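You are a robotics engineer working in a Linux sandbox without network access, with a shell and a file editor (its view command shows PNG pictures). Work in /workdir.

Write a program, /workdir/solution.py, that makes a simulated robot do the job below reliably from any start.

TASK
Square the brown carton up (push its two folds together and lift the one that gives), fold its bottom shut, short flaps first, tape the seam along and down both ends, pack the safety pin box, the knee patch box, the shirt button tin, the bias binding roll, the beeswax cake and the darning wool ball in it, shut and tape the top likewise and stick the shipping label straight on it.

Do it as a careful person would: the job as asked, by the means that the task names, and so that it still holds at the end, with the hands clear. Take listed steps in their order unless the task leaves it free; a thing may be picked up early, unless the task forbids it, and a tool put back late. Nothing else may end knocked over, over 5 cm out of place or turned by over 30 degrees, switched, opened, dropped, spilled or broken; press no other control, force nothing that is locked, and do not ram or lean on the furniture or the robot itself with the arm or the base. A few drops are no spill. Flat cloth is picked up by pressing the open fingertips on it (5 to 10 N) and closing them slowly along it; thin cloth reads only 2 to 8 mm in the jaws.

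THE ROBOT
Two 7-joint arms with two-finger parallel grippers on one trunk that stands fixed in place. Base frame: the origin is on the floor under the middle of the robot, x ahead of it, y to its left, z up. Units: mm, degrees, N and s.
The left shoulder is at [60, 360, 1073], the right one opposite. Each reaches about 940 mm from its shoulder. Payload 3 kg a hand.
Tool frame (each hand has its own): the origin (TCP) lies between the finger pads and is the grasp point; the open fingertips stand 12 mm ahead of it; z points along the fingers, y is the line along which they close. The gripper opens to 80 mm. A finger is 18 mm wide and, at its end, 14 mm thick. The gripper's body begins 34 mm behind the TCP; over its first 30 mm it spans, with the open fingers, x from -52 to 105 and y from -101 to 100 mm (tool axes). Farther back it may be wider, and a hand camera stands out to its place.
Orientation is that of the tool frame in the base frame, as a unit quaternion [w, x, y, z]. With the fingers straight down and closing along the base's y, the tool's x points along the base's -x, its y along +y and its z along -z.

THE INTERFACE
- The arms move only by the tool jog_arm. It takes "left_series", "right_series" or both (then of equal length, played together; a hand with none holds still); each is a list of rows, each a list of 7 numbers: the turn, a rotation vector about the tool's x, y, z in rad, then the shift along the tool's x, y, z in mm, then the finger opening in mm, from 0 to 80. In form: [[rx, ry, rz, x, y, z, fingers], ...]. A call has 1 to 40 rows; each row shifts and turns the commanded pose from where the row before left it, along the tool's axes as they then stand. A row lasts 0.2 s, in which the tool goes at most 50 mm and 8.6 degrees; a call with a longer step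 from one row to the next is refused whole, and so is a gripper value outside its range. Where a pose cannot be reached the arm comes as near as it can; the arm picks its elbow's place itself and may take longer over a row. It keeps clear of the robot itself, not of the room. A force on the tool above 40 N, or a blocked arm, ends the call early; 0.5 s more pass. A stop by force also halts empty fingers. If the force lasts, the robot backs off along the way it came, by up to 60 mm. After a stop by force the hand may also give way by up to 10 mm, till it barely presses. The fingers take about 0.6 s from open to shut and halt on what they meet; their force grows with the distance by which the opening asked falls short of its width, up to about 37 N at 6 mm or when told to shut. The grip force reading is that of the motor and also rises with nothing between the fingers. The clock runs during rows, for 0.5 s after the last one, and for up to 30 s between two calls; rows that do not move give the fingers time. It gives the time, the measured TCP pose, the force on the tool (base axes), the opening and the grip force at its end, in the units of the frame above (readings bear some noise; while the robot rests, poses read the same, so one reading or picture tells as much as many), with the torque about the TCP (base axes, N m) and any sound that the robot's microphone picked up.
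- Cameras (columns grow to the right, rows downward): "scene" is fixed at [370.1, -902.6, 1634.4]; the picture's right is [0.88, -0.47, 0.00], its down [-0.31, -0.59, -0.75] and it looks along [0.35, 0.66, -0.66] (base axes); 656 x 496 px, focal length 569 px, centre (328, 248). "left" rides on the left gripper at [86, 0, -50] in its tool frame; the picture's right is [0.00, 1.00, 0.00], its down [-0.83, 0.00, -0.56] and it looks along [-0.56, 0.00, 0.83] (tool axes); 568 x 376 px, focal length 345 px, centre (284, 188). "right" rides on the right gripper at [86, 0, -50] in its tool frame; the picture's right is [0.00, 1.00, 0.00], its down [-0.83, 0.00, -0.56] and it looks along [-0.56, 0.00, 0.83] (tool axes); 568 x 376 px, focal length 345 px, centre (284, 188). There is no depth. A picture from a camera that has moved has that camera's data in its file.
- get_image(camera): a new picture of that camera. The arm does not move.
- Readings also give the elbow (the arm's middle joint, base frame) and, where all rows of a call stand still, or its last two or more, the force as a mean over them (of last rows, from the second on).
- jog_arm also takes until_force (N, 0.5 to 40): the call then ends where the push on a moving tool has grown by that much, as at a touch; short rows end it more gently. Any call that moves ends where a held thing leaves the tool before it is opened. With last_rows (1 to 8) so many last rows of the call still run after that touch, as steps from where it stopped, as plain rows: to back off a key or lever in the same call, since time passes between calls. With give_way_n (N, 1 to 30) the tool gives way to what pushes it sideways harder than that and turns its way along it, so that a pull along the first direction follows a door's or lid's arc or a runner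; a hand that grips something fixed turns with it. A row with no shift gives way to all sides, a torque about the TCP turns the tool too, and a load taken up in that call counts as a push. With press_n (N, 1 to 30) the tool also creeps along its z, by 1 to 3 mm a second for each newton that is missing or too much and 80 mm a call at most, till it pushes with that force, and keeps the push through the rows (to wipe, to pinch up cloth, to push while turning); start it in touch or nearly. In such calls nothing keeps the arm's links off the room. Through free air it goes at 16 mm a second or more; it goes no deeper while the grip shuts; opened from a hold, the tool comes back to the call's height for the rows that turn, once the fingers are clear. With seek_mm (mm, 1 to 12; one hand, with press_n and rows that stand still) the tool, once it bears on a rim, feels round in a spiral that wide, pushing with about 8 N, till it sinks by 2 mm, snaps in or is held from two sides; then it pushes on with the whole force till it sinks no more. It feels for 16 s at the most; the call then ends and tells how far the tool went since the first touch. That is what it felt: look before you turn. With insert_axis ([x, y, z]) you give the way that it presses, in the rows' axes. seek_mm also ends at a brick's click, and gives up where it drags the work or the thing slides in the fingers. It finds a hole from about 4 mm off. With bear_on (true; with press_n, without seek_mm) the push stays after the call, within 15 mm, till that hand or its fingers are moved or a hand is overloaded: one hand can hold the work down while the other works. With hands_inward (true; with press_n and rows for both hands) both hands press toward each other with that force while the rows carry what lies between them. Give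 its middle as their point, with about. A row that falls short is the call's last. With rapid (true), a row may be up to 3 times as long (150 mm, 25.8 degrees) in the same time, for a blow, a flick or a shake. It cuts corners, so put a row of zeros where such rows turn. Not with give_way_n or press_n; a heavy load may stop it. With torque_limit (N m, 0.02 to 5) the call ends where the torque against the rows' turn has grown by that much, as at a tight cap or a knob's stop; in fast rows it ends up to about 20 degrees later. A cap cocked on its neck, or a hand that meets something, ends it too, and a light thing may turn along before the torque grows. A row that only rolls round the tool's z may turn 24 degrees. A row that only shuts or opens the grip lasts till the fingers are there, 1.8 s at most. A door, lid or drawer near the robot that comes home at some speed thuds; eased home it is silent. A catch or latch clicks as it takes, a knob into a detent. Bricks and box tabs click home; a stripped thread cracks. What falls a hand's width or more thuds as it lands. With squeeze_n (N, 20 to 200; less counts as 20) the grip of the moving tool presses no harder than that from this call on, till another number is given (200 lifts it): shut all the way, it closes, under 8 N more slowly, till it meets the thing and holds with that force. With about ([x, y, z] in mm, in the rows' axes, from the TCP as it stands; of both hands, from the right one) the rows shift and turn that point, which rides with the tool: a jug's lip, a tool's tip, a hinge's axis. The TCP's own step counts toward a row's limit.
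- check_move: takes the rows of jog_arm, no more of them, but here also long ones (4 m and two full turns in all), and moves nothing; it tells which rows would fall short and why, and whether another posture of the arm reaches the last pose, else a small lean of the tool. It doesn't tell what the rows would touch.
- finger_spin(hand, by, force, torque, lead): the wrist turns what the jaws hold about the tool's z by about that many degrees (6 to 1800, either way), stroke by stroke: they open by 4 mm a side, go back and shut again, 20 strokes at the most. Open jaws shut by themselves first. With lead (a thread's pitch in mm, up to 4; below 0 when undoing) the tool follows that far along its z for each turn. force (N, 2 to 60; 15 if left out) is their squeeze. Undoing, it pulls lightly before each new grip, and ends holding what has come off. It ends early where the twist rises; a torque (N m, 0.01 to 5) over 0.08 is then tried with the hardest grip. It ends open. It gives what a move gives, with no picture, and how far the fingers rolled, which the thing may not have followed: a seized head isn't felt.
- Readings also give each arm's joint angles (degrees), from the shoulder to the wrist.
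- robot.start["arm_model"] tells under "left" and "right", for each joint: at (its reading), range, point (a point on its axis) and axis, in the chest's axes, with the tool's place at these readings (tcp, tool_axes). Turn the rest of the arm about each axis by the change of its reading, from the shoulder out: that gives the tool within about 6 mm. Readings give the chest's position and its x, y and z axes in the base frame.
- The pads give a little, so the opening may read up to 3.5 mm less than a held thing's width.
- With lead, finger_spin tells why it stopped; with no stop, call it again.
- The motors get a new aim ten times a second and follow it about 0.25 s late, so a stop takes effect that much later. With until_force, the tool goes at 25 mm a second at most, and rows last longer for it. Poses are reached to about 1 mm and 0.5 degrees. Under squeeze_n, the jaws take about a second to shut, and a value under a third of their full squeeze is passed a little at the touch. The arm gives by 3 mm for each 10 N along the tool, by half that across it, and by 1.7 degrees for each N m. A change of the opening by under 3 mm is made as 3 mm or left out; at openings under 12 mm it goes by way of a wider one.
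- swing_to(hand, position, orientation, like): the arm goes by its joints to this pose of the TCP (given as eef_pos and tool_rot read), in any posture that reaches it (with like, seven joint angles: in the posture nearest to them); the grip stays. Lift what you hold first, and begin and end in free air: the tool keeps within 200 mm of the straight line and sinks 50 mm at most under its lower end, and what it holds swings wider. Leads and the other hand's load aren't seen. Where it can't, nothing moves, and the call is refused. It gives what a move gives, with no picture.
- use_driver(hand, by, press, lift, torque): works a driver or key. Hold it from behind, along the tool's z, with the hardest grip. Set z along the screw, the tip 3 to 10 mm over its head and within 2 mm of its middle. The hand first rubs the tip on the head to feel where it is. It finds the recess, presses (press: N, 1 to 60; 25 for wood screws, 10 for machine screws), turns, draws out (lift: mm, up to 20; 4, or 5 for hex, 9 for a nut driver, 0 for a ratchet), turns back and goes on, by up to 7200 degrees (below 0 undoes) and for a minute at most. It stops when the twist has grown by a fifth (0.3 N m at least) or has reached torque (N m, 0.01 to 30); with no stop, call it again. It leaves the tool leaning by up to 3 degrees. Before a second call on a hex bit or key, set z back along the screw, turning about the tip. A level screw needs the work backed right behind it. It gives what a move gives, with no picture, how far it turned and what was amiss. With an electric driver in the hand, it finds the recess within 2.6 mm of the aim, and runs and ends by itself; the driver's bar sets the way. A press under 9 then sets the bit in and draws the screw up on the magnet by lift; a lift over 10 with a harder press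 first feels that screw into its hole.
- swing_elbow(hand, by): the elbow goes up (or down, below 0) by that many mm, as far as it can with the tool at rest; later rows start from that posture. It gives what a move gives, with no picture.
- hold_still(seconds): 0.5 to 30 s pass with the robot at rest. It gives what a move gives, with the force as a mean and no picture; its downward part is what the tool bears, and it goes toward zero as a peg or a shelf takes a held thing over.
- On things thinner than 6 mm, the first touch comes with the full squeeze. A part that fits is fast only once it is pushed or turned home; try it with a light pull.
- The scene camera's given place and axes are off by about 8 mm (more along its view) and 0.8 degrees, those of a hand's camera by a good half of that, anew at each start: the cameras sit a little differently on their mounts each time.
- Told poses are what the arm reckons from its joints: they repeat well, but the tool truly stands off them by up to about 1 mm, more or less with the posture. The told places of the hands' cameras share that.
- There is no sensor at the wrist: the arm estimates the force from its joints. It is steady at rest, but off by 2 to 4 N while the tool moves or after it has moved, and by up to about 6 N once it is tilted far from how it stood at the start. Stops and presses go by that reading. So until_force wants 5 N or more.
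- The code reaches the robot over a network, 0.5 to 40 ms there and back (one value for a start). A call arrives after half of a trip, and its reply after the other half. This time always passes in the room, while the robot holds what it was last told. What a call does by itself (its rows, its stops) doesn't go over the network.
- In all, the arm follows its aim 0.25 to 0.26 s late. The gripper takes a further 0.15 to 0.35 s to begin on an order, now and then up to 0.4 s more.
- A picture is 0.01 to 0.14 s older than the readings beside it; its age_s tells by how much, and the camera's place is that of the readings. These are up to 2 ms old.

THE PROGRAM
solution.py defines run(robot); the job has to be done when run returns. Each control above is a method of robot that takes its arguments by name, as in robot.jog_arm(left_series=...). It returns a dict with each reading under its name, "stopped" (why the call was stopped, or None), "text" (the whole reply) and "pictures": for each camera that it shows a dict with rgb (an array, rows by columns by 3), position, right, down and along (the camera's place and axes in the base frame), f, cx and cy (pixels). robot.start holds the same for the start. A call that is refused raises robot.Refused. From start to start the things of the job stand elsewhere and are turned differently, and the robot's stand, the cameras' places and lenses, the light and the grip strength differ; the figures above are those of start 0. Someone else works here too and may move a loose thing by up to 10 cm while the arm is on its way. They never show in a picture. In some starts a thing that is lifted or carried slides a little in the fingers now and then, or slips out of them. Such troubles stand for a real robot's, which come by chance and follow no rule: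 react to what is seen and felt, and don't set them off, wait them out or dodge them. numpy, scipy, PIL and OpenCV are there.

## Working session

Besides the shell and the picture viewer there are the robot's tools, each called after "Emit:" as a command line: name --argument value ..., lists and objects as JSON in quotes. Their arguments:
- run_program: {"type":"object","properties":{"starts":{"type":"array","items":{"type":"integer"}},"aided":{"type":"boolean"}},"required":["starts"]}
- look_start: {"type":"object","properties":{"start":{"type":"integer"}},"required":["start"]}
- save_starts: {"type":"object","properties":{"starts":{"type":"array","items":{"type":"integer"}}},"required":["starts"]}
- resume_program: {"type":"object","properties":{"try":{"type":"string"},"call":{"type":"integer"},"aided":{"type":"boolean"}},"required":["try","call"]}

Start 0 reads:
time_s: 0.0
left_eef_pos: [609.4, 207.8, 1154.0]
left_tool_rot: [0.001, 0.0, 1.0, 0.0]
left_ft_force: [0.0, 0.0, 0.0]
left_ft_torque: [0.0, 0.0, 0.0]
left_finger_gap: 79.9
left_finger_force: 0.2
left_joint angles: [11.1, 1.4, 4.4, 104.6, -0.1, 74.0, 15.6]
left_elbow: [147.1, 336.0, 1387.0]
right_eef_pos: [470.6, -258.4, 1152.7]
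right_tool_rot: [0.0, 0.0, 1.0, 0.0]
right_ft_force: [0.0, 0.0, 0.0]
right_ft_torque: [0.0, 0.0, 0.0]
right_finger_gap: 79.9
right_finger_force: 0.1
right_joint angles: [5.8, -24.8, 6.9, 131.8, 3.0, 72.8, 11.2]
right_elbow: [1.0, -356.1, 1393.9]
chest position: [-0.1, -0.0, 1072.9]
chest axes: [[1.0, 0.0004, 0.0], [-0.0004, 1.0, 0.0], [0.0, 0.0, 1.0]]
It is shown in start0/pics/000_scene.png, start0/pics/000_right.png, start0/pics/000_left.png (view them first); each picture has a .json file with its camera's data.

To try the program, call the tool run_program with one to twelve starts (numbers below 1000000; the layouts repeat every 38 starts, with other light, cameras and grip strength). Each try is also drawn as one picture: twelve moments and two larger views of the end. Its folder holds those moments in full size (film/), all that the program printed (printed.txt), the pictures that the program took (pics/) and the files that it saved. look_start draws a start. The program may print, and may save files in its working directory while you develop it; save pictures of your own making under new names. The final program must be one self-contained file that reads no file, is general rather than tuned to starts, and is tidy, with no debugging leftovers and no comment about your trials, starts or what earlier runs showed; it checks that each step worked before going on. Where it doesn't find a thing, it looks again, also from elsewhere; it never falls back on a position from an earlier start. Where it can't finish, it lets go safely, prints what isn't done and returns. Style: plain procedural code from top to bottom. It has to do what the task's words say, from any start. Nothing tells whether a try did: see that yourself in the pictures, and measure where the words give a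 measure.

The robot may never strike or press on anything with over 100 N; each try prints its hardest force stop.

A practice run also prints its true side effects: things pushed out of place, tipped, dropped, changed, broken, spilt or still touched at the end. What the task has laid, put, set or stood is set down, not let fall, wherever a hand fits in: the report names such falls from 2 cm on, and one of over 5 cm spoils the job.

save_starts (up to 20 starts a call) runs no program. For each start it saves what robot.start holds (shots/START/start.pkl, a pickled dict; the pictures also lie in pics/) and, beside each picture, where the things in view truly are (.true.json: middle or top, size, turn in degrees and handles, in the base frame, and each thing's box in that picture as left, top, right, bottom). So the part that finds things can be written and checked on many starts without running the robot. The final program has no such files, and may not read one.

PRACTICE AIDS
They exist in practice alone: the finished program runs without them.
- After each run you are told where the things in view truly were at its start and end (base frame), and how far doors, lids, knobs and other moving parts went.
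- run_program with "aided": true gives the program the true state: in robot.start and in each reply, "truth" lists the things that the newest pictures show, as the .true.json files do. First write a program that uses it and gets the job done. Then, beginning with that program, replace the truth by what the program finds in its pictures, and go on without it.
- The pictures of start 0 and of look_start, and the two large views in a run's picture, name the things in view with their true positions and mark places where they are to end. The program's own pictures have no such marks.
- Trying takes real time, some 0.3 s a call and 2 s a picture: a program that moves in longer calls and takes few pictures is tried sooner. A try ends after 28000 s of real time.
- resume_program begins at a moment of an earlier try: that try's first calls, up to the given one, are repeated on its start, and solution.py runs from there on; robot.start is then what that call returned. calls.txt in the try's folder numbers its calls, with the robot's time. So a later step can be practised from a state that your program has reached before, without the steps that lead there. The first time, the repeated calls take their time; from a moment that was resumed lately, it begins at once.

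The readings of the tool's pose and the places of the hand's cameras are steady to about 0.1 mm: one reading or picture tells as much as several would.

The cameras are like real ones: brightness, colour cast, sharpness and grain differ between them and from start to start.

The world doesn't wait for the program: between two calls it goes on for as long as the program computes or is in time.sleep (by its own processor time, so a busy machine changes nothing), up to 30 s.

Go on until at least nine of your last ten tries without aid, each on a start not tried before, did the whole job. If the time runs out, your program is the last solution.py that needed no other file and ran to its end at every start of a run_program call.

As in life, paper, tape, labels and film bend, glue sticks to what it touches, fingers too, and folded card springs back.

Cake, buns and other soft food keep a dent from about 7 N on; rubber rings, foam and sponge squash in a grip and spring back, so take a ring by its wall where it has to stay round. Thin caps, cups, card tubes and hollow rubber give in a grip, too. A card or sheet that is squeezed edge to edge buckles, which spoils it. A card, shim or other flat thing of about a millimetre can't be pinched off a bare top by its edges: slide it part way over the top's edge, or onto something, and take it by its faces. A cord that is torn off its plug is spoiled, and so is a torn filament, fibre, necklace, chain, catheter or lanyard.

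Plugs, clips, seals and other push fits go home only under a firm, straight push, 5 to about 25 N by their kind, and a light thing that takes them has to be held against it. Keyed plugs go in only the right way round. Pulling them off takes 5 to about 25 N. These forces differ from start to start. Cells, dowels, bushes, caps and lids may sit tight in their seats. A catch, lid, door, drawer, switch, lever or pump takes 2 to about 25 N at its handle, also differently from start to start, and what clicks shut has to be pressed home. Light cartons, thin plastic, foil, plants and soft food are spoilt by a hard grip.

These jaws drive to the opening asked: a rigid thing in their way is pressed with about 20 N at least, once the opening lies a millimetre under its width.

```bash
cd /workdir; ls -laR . | head -50; cat start0/pics/*.json; nproc; free -g; python3 --version
```

```text
.:
total 16
drwxr-xr-x  4 agent agent 4096 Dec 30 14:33 .
drwxr-xr-x 22 root  root  4096 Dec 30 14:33 ..
drwxr-xr-x  2 agent agent 4096 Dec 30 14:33 pics
drwxr-xr-x  3 agent agent 4096 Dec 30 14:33 start0

./pics:
total 8
drwxr-xr-x 2 agent agent 4096 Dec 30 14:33 .
drwxr-xr-x 4 agent agent 4096 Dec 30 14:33 ..

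./start0:
total 12
drwxr-xr-x 3 agent agent 4096 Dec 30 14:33 .
drwxr-xr-x 4 agent agent 4096 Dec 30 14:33 ..
drwxr-xr-x 2 agent agent 4096 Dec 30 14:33 pics

./start0/pics:
total 1100
drwxr-xr-x 2 agent agent   4096 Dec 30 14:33 .
drwxr-xr-x 3 agent agent   4096 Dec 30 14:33 ..
-rw-r--r-- 1 agent agent    187 Jan  1  1970 000_left.json
-rw-r--r-- 1 agent agent 289610 Jan  1  1970 000_left.png
-rw-r--r-- 1 agent agent    193 Jan  1  1970 000_right.json
-rw-r--r-- 1 agent agent 286436 Jan  1  1970 000_right.png
-rw-r--r-- 1 agent agent    197 Jan  1  1970 000_scene.json
-rw-r--r-- 1 agent agent 527963 Jan  1  1970 000_scene.png
{"position": [523.0, 207.5, 1203.2], "right": [0.0007, 1.0, 0.0], "down": [0.826, -0.0006, 0.5637], "along": [0.5637, -0.0003, -0.826], "f": 345.4, "cx": 284.0, "cy": 188.0, "age_s": 0.1}{"position": [385.2, -259.0, 1203.3], "right": [-0.0005, 1.0, 0.0001], "down": [0.8266, 0.0004, 0.5628], "along": [0.5628, 0.0004, -0.8266], "f": 345.4, "cx": 284.0, "cy": 188.0, "age_s": 0.12}{"position": [370.1, -902.6, 1634.4], "right": [0.8811, -0.4728, 0.0], "down": [-0.3144, -0.5859, -0.7469], "along": [0.3532, 0.6581, -0.6649], "f": 568.8, "cx": 328.0, "cy": 248.0, "age_s": 0.121}2
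               total        used        free      shared  buff/cache   available
Mem:               3           0           3           0           0           3
Swap:              0           0           0
Python 3.13.15
```

View /workdir/start0/pics/000_scene.png

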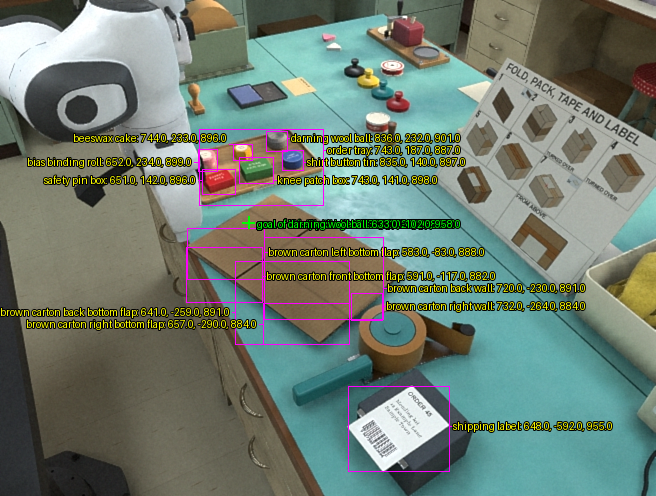

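View /workdir/start0/pics/000_right.png

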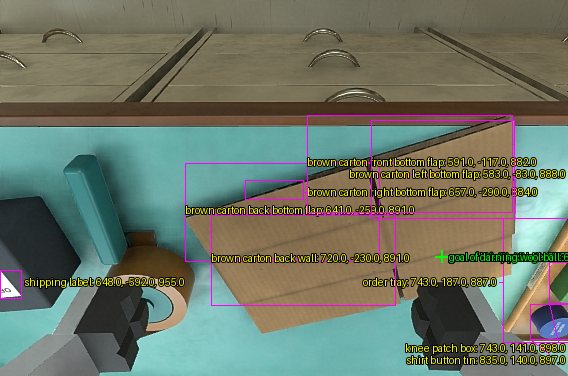

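View /workdir/start0/pics/000_left.png

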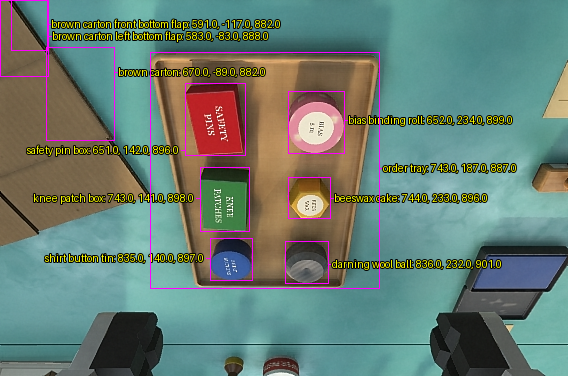

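Emit:
save_starts --starts '[0,1,2,3,4,5,6,7,8,9,10,11,12,13,14,15,16,17,18,19]'

```text
shots/0: start.pkl, pics/000_scene.true.json, pics/000_right.true.json, pics/000_left.true.json
shots/1: start.pkl, pics/000_scene.true.json, pics/000_right.true.json, pics/000_left.true.json
shots/2: start.pkl, pics/000_scene.true.json, pics/000_right.true.json, pics/000_left.true.json
shots/3: start.pkl, pics/000_scene.true.json, pics/000_right.true.json, pics/000_left.true.json
shots/4: start.pkl, pics/000_scene.true.json, pics/000_right.true.json, pics/000_left.true.json
shots/5: start.pkl, pics/000_scene.true.json, pics/000_right.true.json, pics/000_left.true.json
shots/6: start.pkl, pics/000_scene.true.json, pics/000_right.true.json, pics/000_left.true.json
shots/7: start.pkl, pics/000_scene.true.json, pics/000_right.true.json, pics/000_left.true.json
shots/8: start.pkl, pics/000_scene.true.json, pics/000_right.true.json, pics/000_left.true.json
shots/9: start.pkl, pics/000_scene.true.json, pics/000_right.true.json, pics/000_left.true.json
shots/10: start.pkl, pics/000_scene.true.json, pics/000_right.true.json, pics/000_left.true.json
shots/11: start.pkl, pics/000_scene.true.json, pics/000_right.true.json, pics/000_left.true.json
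shots/12: start.pkl, pics/000_scene.true.json, pics/000_right.true.json, pics/000_left.true.json
shots/13: start.pkl, pics/000_scene.true.json, pics/000_right.true.json, pics/000_left.true.json
shots/14: start.pkl, pics/000_scene.true.json, pics/000_right.true.json, pics/000_left.true.json
shots/15: start.pkl, pics/000_scene.true.json, pics/000_right.true.json, pics/000_left.true.json
shots/16: start.pkl, pics/000_scene.true.json, pics/000_right.true.json, pics/000_left.true.json
shots/17: start.pkl, pics/000_scene.true.json, pics/000_right.true.json, pics/000_left.true.json
shots/18: start.pkl, pics/000_scene.true.json, pics/000_right.true.json, pics/000_left.true.json
shots/19: start.pkl, pics/000_scene.true.json, pics/000_right.true.json, pics/000_left.true.json
```

```bash
cd /workdir; ls; ls shots | head -30; ls -R shots/0; cat shots/0/pics/*scene*true.json
```

```text
pics
shots
start0
0
1
10
11
12
13
14
15
16
17
18
19
2
3
4
5
6
7
8
9
shots/0:
pics
start.pkl

shots/0/pics:
000_left.json
000_left.png
000_left.true.json
000_right.json
000_right.png
000_right.true.json
000_scene.json
000_scene.png
000_scene.true.json
{"time_s": 0.0, "things": [{"name": "brown carton", "centre": [670.0, -89.0, 882.0], "size": [220.0, 91.0, 4.0], "yaw": -70.0, "tilt": 0, "foot_top_z": [880.0, 883.0]}, {"name": "safety pin box", "centre": [651.0, 142.0, 896.0], "size": [62.0, 44.0, 22.0], "yaw": 4.0, "tilt": 0, "foot_top_z": [885.0, 907.0], "box": [202, 169, 235, 194]}, {"name": "brown carton inside", "top": [633.0, -102.0, 958.0], "size": [208.0, 138.0], "yaw": -70.0}, {"name": "knee patch box", "centre": [743.0, 141.0, 898.0], "size": [66.0, 48.0, 26.0], "yaw": -4.0, "tilt": 0, "foot_top_z": [885.0, 911.0], "box": [239, 157, 273, 183]}, {"name": "shirt button tin", "centre": [835.0,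 140.0, 897.0], "size": [50.0, 50.0, 24.0], "yaw": 4.0, "tilt": 0, "foot_top_z": [885.0, 909.0], "box": [282, 150, 303, 170]}, {"name": "bias binding roll", "centre": [652.0, 234.0, 899.0], "size": [50.0, 50.0, 28.0], "yaw": -4.0, "tilt": 0, "foot_top_z": [885.0, 913.0], "box": [198, 149, 217, 171]}, {"name": "beeswax cake", "centre": [744.0, 233.0, 896.0], "size": [42.0, 48.0, 22.0], "yaw": 4.0, "tilt": 0, "foot_top_z": [885.0, 907.0], "box": [233, 144, 252, 160]}, {"name": "darning wool ball", "centre": [836.0, 232.0, 901.0], "size": [52.0, 52.0, 32.0], "yaw": -4.0, "tilt": 0, "foot_top_z": [885.0, 917.0], "box": [266, 131, 287, 151]}, {"name": "shipping label", "centre": [648.0, -592.0, 955.0], "size": [76.0, 114.0, 0.0], "yaw": -83.0, "tilt": 0, "foot_top_z": [954.0, 956.0], "box": [348, 386, 449, 471]}, {"name": "order tray", "centre": [743.0, 187.0, 887.0], "size": [300.0, 200.0, 14.0], "yaw": 0.0, "tilt": 0, "foot_top_z": [880.0, 894.0], "box": [199, 129, 323, 205]}, {"name": "brown carton back bottom flap", "centre": [641.0, -259.0, 891.0], "handles": [[625.0, -302.0, 891.0]], "moves": "turns", "axis": [0.34, -0.94, 0.0], "pivot": [677.0, -246.0, 891.0], "now": 0.0, "shut_open": [90.0, 0.0], "box": [235, 261, 349, 344]}, {"name": "brown carton right bottom flap", "centre": [657.0, -290.0, 884.0], "handles": [[621.0, -278.0, 884.0]], "moves": "turns", "axis": [-0.34, 0.94, -0.03], "pivot": [693.0, -277.0, 884.0], "now": -0.0, "shut_open": [90.0, 0.0], "box": [263, 303, 349, 344]}, {"name": "brown carton front bottom flap", "centre": [591.0, -117.0, 882.0], "handles": [[551.0, -94.0, 882.0]], "moves": "turns", "axis": [-0.34, 0.94, 0.0], "pivot": [627.0, -104.0, 882.0], "now": 0.0, "shut_open": [90.0, 0.0], "box": [186, 247, 262, 302]}, {"name": "brown carton left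 bottom flap", "centre": [583.0, -83.0, 888.0], "handles": [[563.0, -115.0, 889.0]], "moves": "turns", "axis": [0.34, -0.94, 0.03], "pivot": [619.0, -70.0, 888.0], "now": 0.0, "shut_open": [90.0, 0.0], "box": [187, 228, 264, 279]}, {"name": "brown carton back wall", "centre": [720.0, -230.0, 891.0], "moves": "turns", "axis": [-0.94, -0.34, 0.0], "pivot": [757.0, -334.0, 889.0], "now": 178.0, "shut_open": [90.0, 0.0], "box": [264, 237, 383, 319]}, {"name": "brown carton right wall", "centre": [732.0, -264.0, 884.0], "moves": "turns", "axis": [-0.94, -0.34, 0.0], "pivot": [707.0, -193.0, 883.0], "now": 2.0, "shut_open": [90.0, 0.0], "box": [351, 293, 382, 320]}]}
```

Emit:
save_starts --starts '[20,21,22,23,24,25,26,27,28,29,30,31,32,33,34,35,36,37]'

```text
shots/20: start.pkl, pics/000_scene.true.json, pics/000_right.true.json, pics/000_left.true.json
shots/21: start.pkl, pics/000_scene.true.json, pics/000_right.true.json, pics/000_left.true.json
shots/22: start.pkl, pics/000_scene.true.json, pics/000_right.true.json, pics/000_left.true.json
shots/23: start.pkl, pics/000_scene.true.json, pics/000_right.true.json, pics/000_left.true.json
shots/24: start.pkl, pics/000_scene.true.json, pics/000_right.true.json, pics/000_left.true.json
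shots/25: start.pkl, pics/000_scene.true.json, pics/000_right.true.json, pics/000_left.true.json
shots/26: start.pkl, pics/000_scene.true.json, pics/000_right.true.json, pics/000_left.true.json
shots/27: start.pkl, pics/000_scene.true.json, pics/000_right.true.json, pics/000_left.true.json
shots/28: start.pkl, pics/000_scene.true.json, pics/000_right.true.json, pics/000_left.true.json
shots/29: start.pkl, pics/000_scene.true.json, pics/000_right.true.json, pics/000_left.true.json
shots/30: start.pkl, pics/000_scene.true.json, pics/000_right.true.json, pics/000_left.true.json
shots/31: start.pkl, pics/000_scene.true.json, pics/000_right.true.json, pics/000_left.true.json
shots/32: start.pkl, pics/000_scene.true.json, pics/000_right.true.json, pics/000_left.true.json
shots/33: start.pkl, pics/000_scene.true.json, pics/000_right.true.json, pics/000_left.true.json
shots/34: start.pkl, pics/000_scene.true.json, pics/000_right.true.json, pics/000_left.true.json
shots/35: start.pkl, pics/000_scene.true.json, pics/000_right.true.json, pics/000_left.true.json
shots/36: start.pkl, pics/000_scene.true.json, pics/000_right.true.json, pics/000_left.true.json
shots/37: start.pkl, pics/000_scene.true.json, pics/000_right.true.json, pics/000_left.true.json
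```

```bash
cd /workdir; python3 -c "
import pickle,json
s=pickle.load(open('shots/0/start.pkl','rb'))
for k,v in s.items():
    if k=='pictures':
        for c,p in v.items(): print(c,{a:(b.shape if hasattr(b,'shape') else b) for a,b in p.items()})
    else: print(k,':',v)
"
python3 -c "
from PIL import Image
im=Image.open('/workdir/shots/0/pics/000_scene.png'); print(im.size)
im.resize((im.width*2,im.height*2),Image.LANCZOS).save('/tmp/a.png')
im.crop((430,50,656,300)).resize((226*5,250*5),Image.LANCZOS).save('/tmp/b.png')
"; pip list 2>/dev/null
```

```text
stopped : None
text : time_s: 0.0
left_eef_pos: [609.4, 207.8, 1154.0]
left_tool_rot: [0.001, 0.0, 1.0, 0.0]
left_ft_force: [0.0, 0.0, 0.0]
left_ft_torque: [0.0, 0.0, 0.0]
left_finger_gap: 79.9
left_finger_force: 0.2
left_joint angles: [11.1, 1.4, 4.4, 104.6, -0.1, 74.0, 15.6]
left_elbow: [147.1, 336.0, 1387.0]
right_eef_pos: [470.6, -258.4, 1152.7]
right_tool_rot: [0.0, 0.0, 1.0, 0.0]
right_ft_force: [0.0, 0.0, 0.0]
right_ft_torque: [0.0, 0.0, 0.0]
right_finger_gap: 79.9
right_finger_force: 0.1
right_joint angles: [5.8, -24.8, 6.9, 131.8, 3.0, 72.8, 11.2]
right_elbow: [1.0, -356.1, 1393.9]
chest position: [-0.1, -0.0, 1072.9]
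chest axes: [[1.0, 0.0004, 0.0], [-0.0004, 1.0, 0.0], [0.0, 0.0, 1.0]]
time_s : 0.0
left_eef_pos : [609.4, 207.8, 1154.0]
left_tool_rot : [0.001, 0.0, 1.0, 0.0]
left_ft_force : [0.0, 0.0, 0.0]
left_ft_torque : [0.0, 0.0, 0.0]
left_finger_gap : 79.9
left_finger_force : 0.2
left_joint angles : [11.1, 1.4, 4.4, 104.6, -0.1, 74.0, 15.6]
left_elbow : [147.1, 336.0, 1387.0]
right_eef_pos : [470.6, -258.4, 1152.7]
right_tool_rot : [0.0, 0.0, 1.0, 0.0]
right_ft_force : [0.0, 0.0, 0.0]
right_ft_torque : [0.0, 0.0, 0.0]
right_finger_gap : 79.9
right_finger_force : 0.1
right_joint angles : [5.8, -24.8, 6.9, 131.8, 3.0, 72.8, 11.2]
right_elbow : [1.0, -356.1, 1393.9]
chest position : [-0.1, -0.0, 1072.9]
chest axes : [[1.0, 0.0004, 0.0], [-0.0004, 1.0, 0.0], [0.0, 0.0, 1.0]]
scene {'position': (3,), 'right': (3,), 'down': (3,), 'along': (3,), 'f': 568.8, 'cx': 328.0, 'cy': 248.0, 'age_s': 0.121, 'rgb': (496, 656, 3)}
right {'position': (3,), 'right': (3,), 'down': (3,), 'along': (3,), 'f': 345.4, 'cx': 284.0, 'cy': 188.0, 'age_s': 0.12, 'rgb': (376, 568, 3)}
left {'position': (3,), 'right': (3,), 'down': (3,), 'along': (3,), 'f': 345.4, 'cx': 284.0, 'cy': 188.0, 'age_s': 0.1, 'rgb': (376, 568, 3)}
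arm_model : {'left': {'at': [11.12, 1.39, 4.44, 104.56, -0.13, 74.0, 15.57], 'range': [[-164.0, 164.0], [-99.0, 99.0], [-164.0, 164.0], [6.0, 174.0], [-164.0, 164.0], [-33.0, 179.0], [-209.0, 119.0]], 'point': [[60.0, 360.0, 0.0], [60.0, 360.0, 0.0], [67.5, 358.5, 315.9], [147.0, 336.4, 313.9], [524.5, 231.2, 287.8], [524.5, 231.2, 287.8], [609.3, 207.5, 180.9]], 'axis': [[0.0, 0.0, -1.0], [0.1929, 0.9812, 0.0], [-0.0237, 0.0047, -0.9997], [0.2683, 0.9633, -0.0019], [-0.9262, 0.2585, 0.2746], [0.2689, 0.9632, 0.0002], [-0.0011, 0.0001, 1.0]], 'slides': [False, False, False, False, False, False, False], 'tcp': [609.5, 207.5, 80.9], 'tool_axes': [[-1.0, 0.0005, -0.0011], [0.0005, 1.0, -0.0001], [0.0011, -0.0001, -1.0]]}, 'right': {'at': [5.83, -24.77, 6.91, 131.78, 3.05, 72.84, 11.19], 'range': [[-164.0, 164.0], [-99.0, 99.0], [-164.0, 164.0], [6.0, 174.0], [-164.0, 164.0], [-33.0, 179.0], [-209.0, 119.0]], 'point': [[60.0, -360.0, 0.0], [60.0, -360.0, 0.0], [-71.7, -373.4, 286.9], [1.3, -356.0, 321.2], [384.2, -275.6, 286.7], [384.2, -275.6, 286.7], [470.5, -258.5, 179.7]], 'axis': [[0.0, 0.0, 1.0], [-0.1016, 0.9948, 0.0], [-0.4168, -0.0425, 0.908], [-0.2095, 0.9765, -0.0504], [0.9373, 0.1859, -0.2949], [-0.1944, 0.9809, 0.0004], [0.0001, 0.0004, -1.0]], 'slides': [False, False, False, False, False, False, False], 'tcp': [470.5, -258.5, 79.7], 'tool_axes': [[-1.0, -0.0004, -0.0001], [-0.0004, 1.0, 0.0004], [0.0001, 0.0004, -1.0]]}}
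(656, 496)
```

View /tmp/a.png

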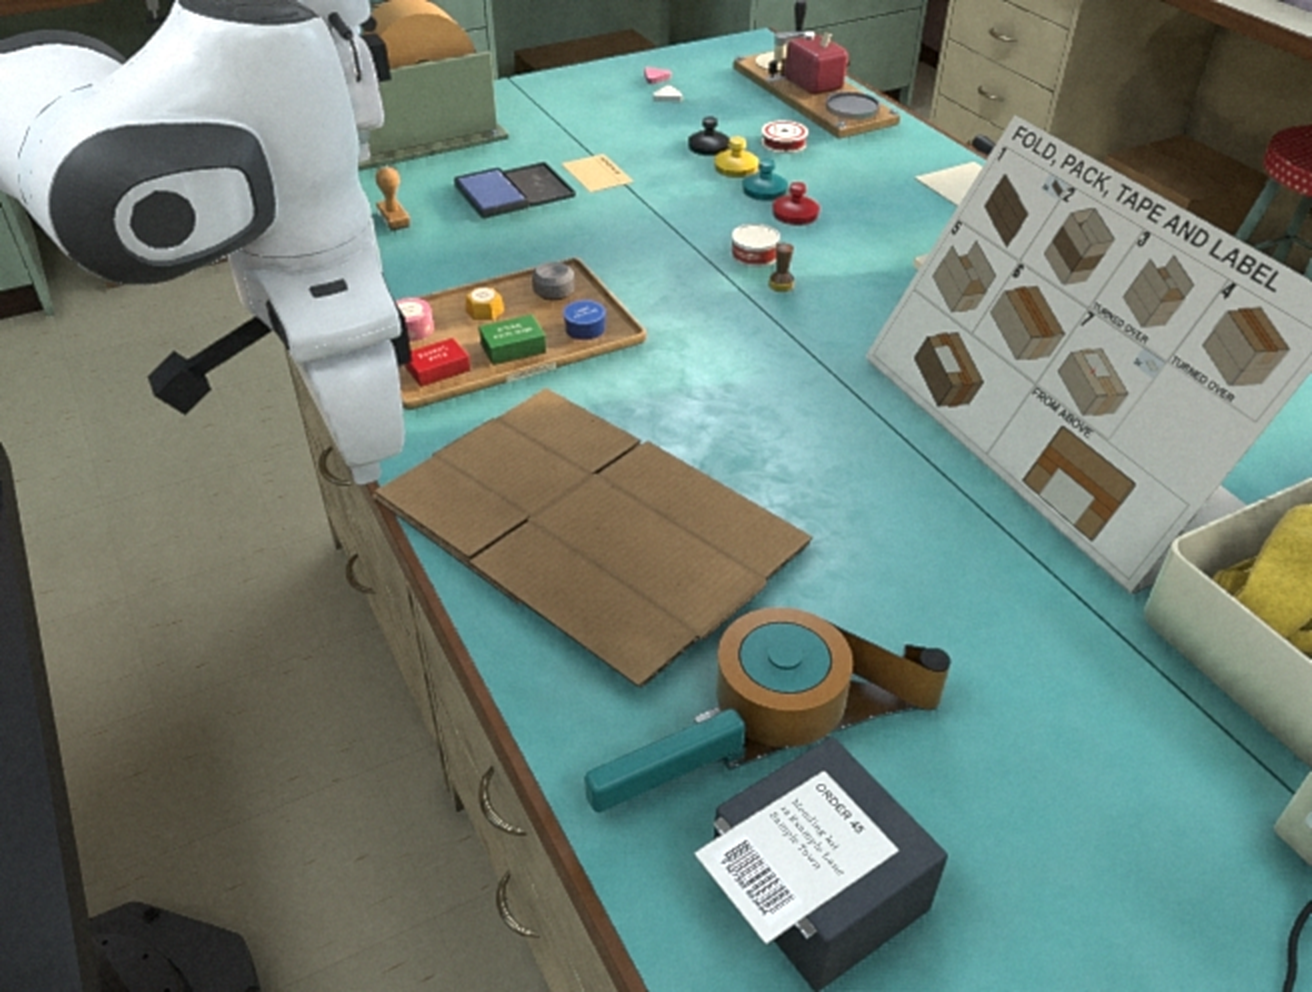

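View /tmp/b.png

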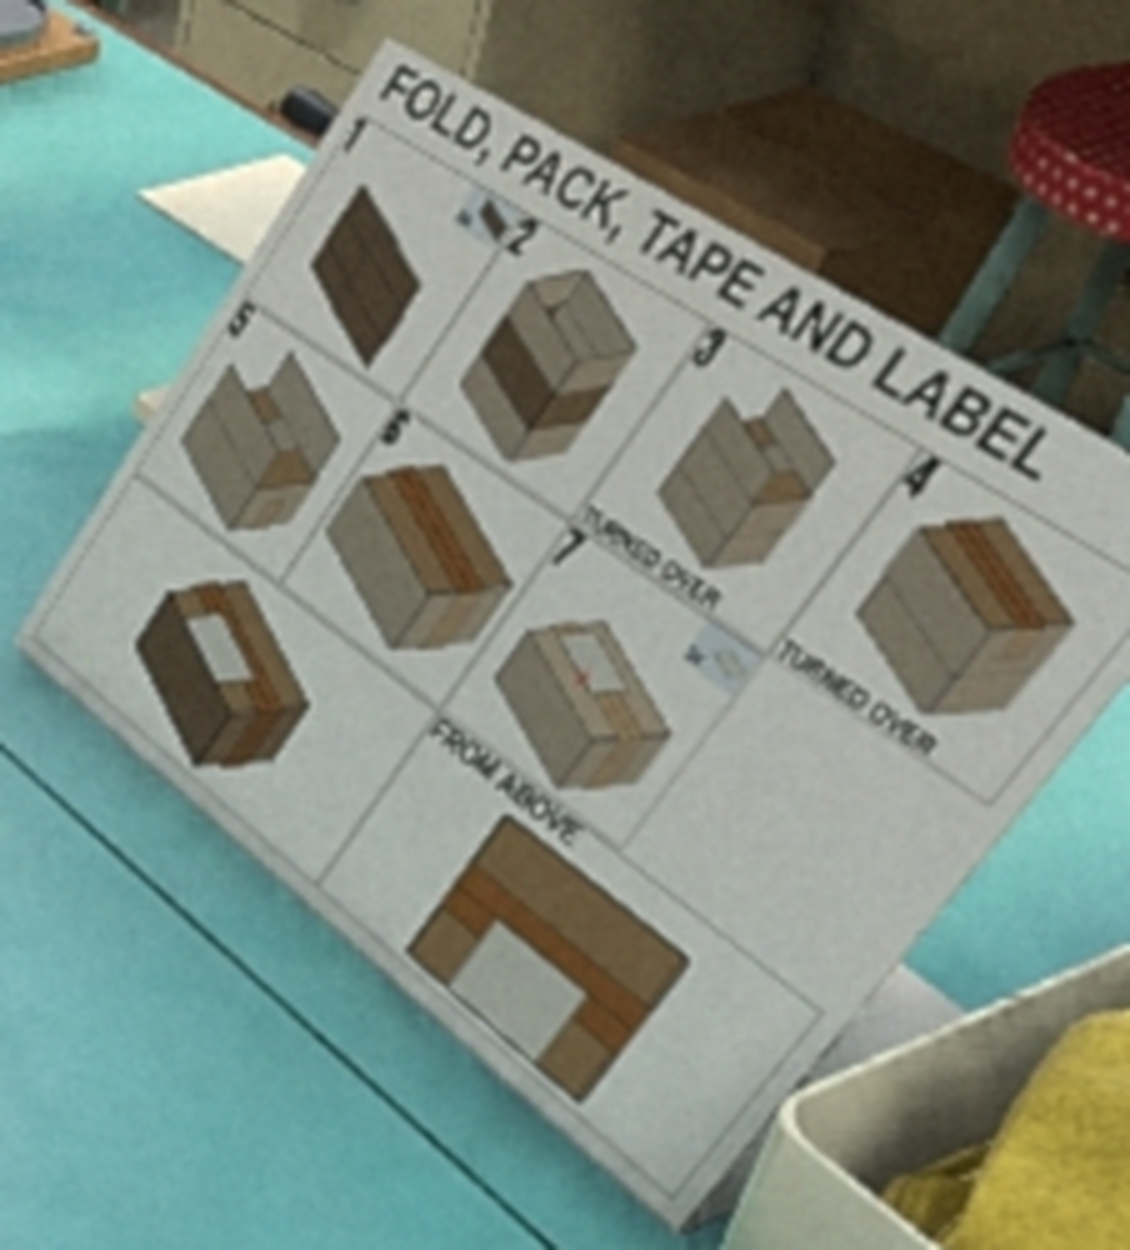

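```bash
cd /workdir; python3 -c "
import json
for s in range(38):
    th={}
    for c in ['scene','left','right']:
        for t in json.load(open(f'shots/{s}/pics/000_{c}.true.json'))['things']: th[t['name']]=t
    import pickle
    st=pickle.load(open(f'shots/{s}/start.pkl','rb'))
    c=th['brown carton']; l=th.get('shipping label',{}); tr=th['order tray']
    print(s,c['centre'],c['size'],c['yaw'],'ins',th['brown carton inside']['top'],th['brown carton inside']['size'],'| label',l.get('centre'),l.get('size'),l.get('yaw'),'| tray',tr['centre'],tr['yaw'], st['chest position'], [k for k in th if 'tape' in k or 'gun' in k])
"
python3 -c "
from PIL import Image, ImageDraw
for k in range(4):
    W=Image.new('RGB',(656*3,496*4))
    for i in range(12):
        s=k*12+i
        if s>37: break
        im=Image.open(f'/workdir/shots/{s}/pics/000_scene.png'); ImageDraw.Draw(im).text((5,5),str(s),fill='red')
        W.paste(im,((i%3)*656,(i//3)*496))
    W.save(f'/tmp/m{k}.png')
"
```

```text
0 [670.0, -89.0, 882.0] [220.0, 91.0, 4.0] -70.0 ins [633.0, -102.0, 958.0] [208.0, 138.0] | label [648.0, -592.0, 955.0] [76.0, 114.0, 0.0] -83.0 | tray [743.0, 187.0, 887.0] 0.0 [-0.1, -0.0, 1072.9] []Traceback (most recent call last):
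  File "<string>", line 9, in <module>
    c=th['brown carton']; l=th.get('shipping label',{}); tr=th['order tray']
                                                            ~~^^^^^^^^^^^^^^
KeyError: 'order tray'
```

View /tmp/m0.png

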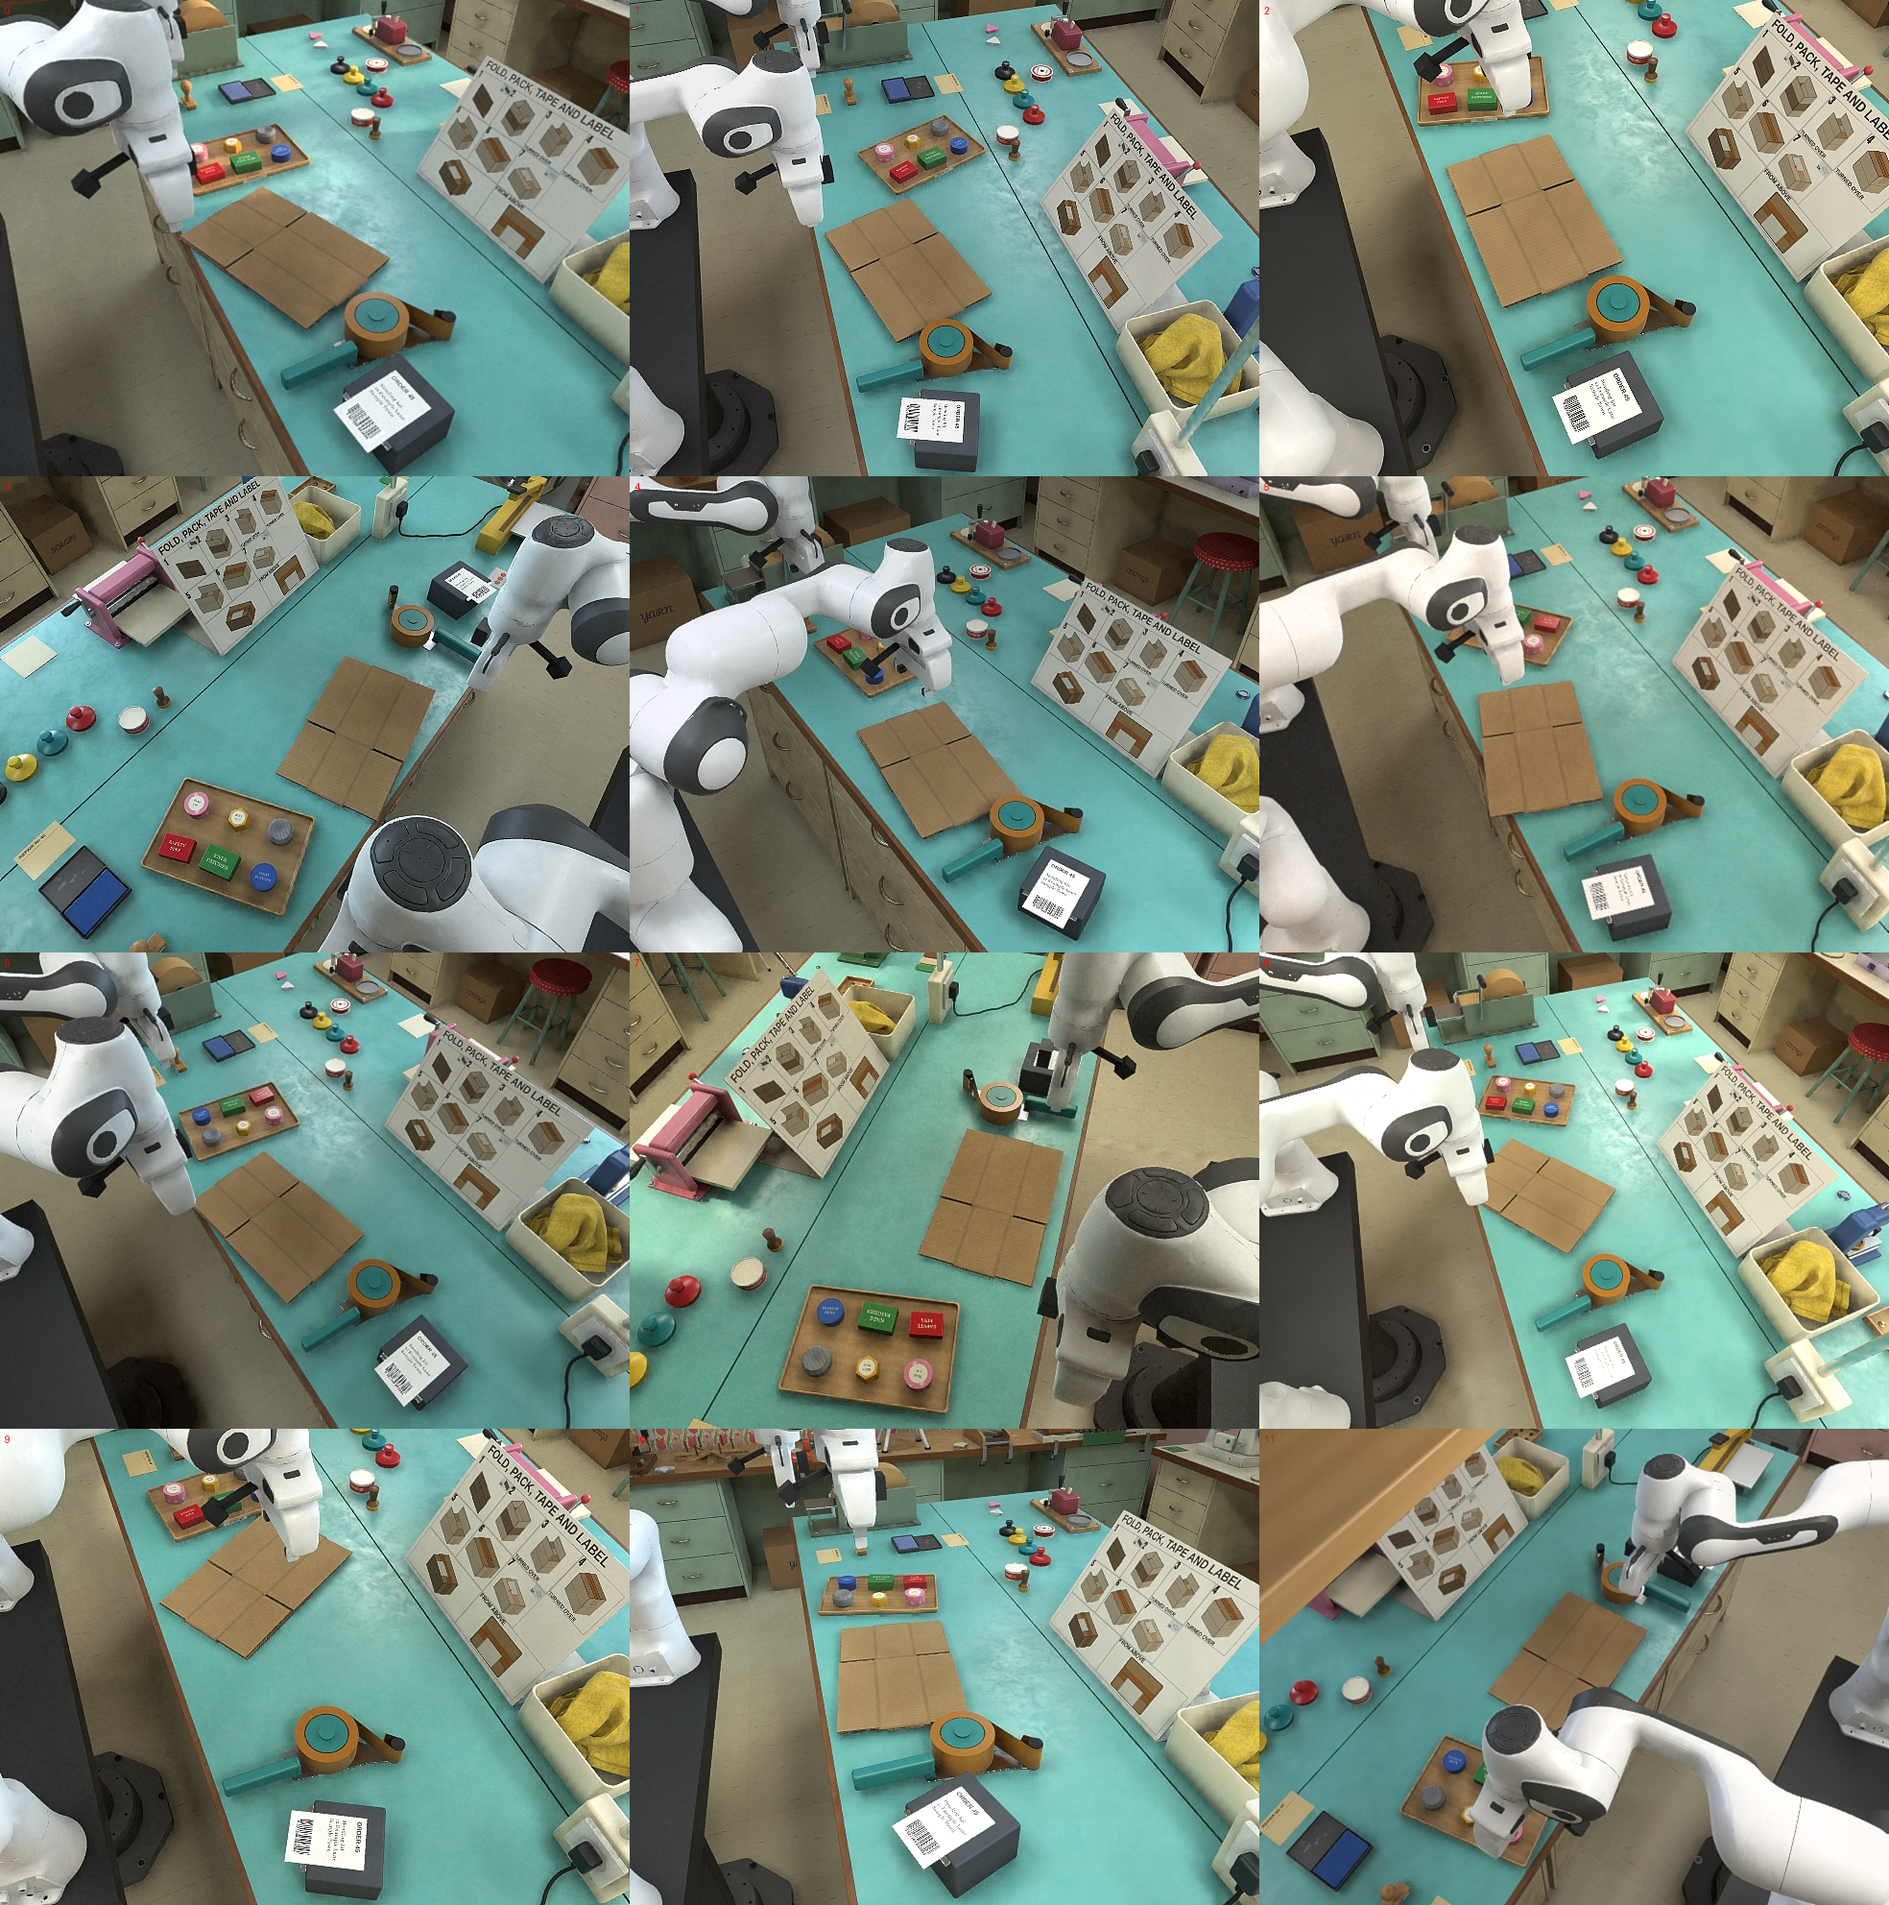

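```bash
cd /workdir; python3 -c "
import json,pickle
names=set()
for s in range(38):
    th={}
    for c in ['scene','left','right']:
        for t in json.load(open(f'shots/{s}/pics/000_{c}.true.json'))['things']: th[t['name']]=t
    names|=set(th)
    st=pickle.load(open(f'shots/{s}/start.pkl','rb'))
    c=th['brown carton']; l=th.get('shipping label',{}); tr=th.get('order tray',{}); k=th.get('knee patch box',{})
    print(s,c['centre'],c['size'],c['yaw'],th['brown carton inside']['size'],'| L',l.get('centre'),l.get('yaw'),'| T',tr.get('centre'),tr.get('yaw'),'K',k.get('centre'),k.get('yaw'), st['chest position'][2])
print(names)
"

```

```text
0 [670.0, -89.0, 882.0] [220.0, 91.0, 4.0] -70.0 [208.0, 138.0] | L [648.0, -592.0, 955.0] -83.0 | T [743.0, 187.0, 887.0] 0.0 K [743.0, 141.0, 898.0] -4.0 1072.9
1 [646.0, -92.0, 882.0] [220.0, 91.0, 4.0] -75.0 [208.0, 138.0] | L [610.0, -585.0, 955.0] -111.0 | T None None K [826.0, 161.0, 898.0] 16.0 1072.9
2 [535.0, -10.0, 882.0] [220.0, 91.0, 4.0] -90.0 [208.0, 138.0] | L [484.0, -510.0, 955.0] -90.0 | T [565.0, 292.0, 887.0] -17.0 K [552.0, 248.0, 898.0] -21.0 1073.0
3 [714.0, 76.0, 882.0] [220.0, 91.0, 4.0] -80.0 [208.0, 138.0] | L [722.0, -508.0, 955.0] -102.0 | T None None K [774.0, 418.0, 898.0] -165.0 1072.9
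4 [672.0, -91.0, 882.0] [220.0, 91.0, 4.0] -97.0 [208.0, 138.0] | L [621.0, -604.0, 955.0] -68.0 | T None None K [702.0, 274.0, 898.0] -92.0 1072.9
5 [625.0, -128.0, 882.0] [220.0, 91.0, 4.0] -106.0 [208.0, 138.0] | L [574.0, -632.0, 955.0] -103.0 | T None None K [744.0, 225.0, 898.0] 128.0 1072.7
6 [658.0, 21.0, 882.0] [220.0, 91.0, 4.0] -81.0 [208.0, 138.0] | L [691.0, -504.0, 955.0] -88.0 | T [759.0, 289.0, 887.0] 172.0 K [765.0, 335.0, 898.0] 168.0 1073.0
7 [685.0, -10.0, 882.0] [220.0, 91.0, 4.0] -90.0 [208.0, 138.0] | L [634.0, -510.0, 955.0] -90.0 | T None None K [827.0, 256.0, 898.0] 6.0 1073.0
8 [655.0, 56.0, 882.0] [220.0, 91.0, 4.0] -54.0 [208.0, 138.0] | L [669.0, -505.0, 955.0] -89.0 | T None None K [760.0, 327.0, 898.0] -35.0 1073.2
9 [550.0, -35.0, 882.0] [220.0, 91.0, 4.0] 30.0 [208.0, 138.0] | L [506.0, -598.0, 955.0] -120.0 | T [615.0, 294.0, 887.0] 6.0 K [620.0, 249.0, 898.0] 2.0 1072.9Traceback (most recent call last):
  File "<string>", line 10, in <module>
    c=th['brown carton']; l=th.get('shipping label',{}); tr=th.get('order tray',{}); k=th.get('knee patch box',{})
      ~~^^^^^^^^^^^^^^^^
KeyError: 'brown carton'
```

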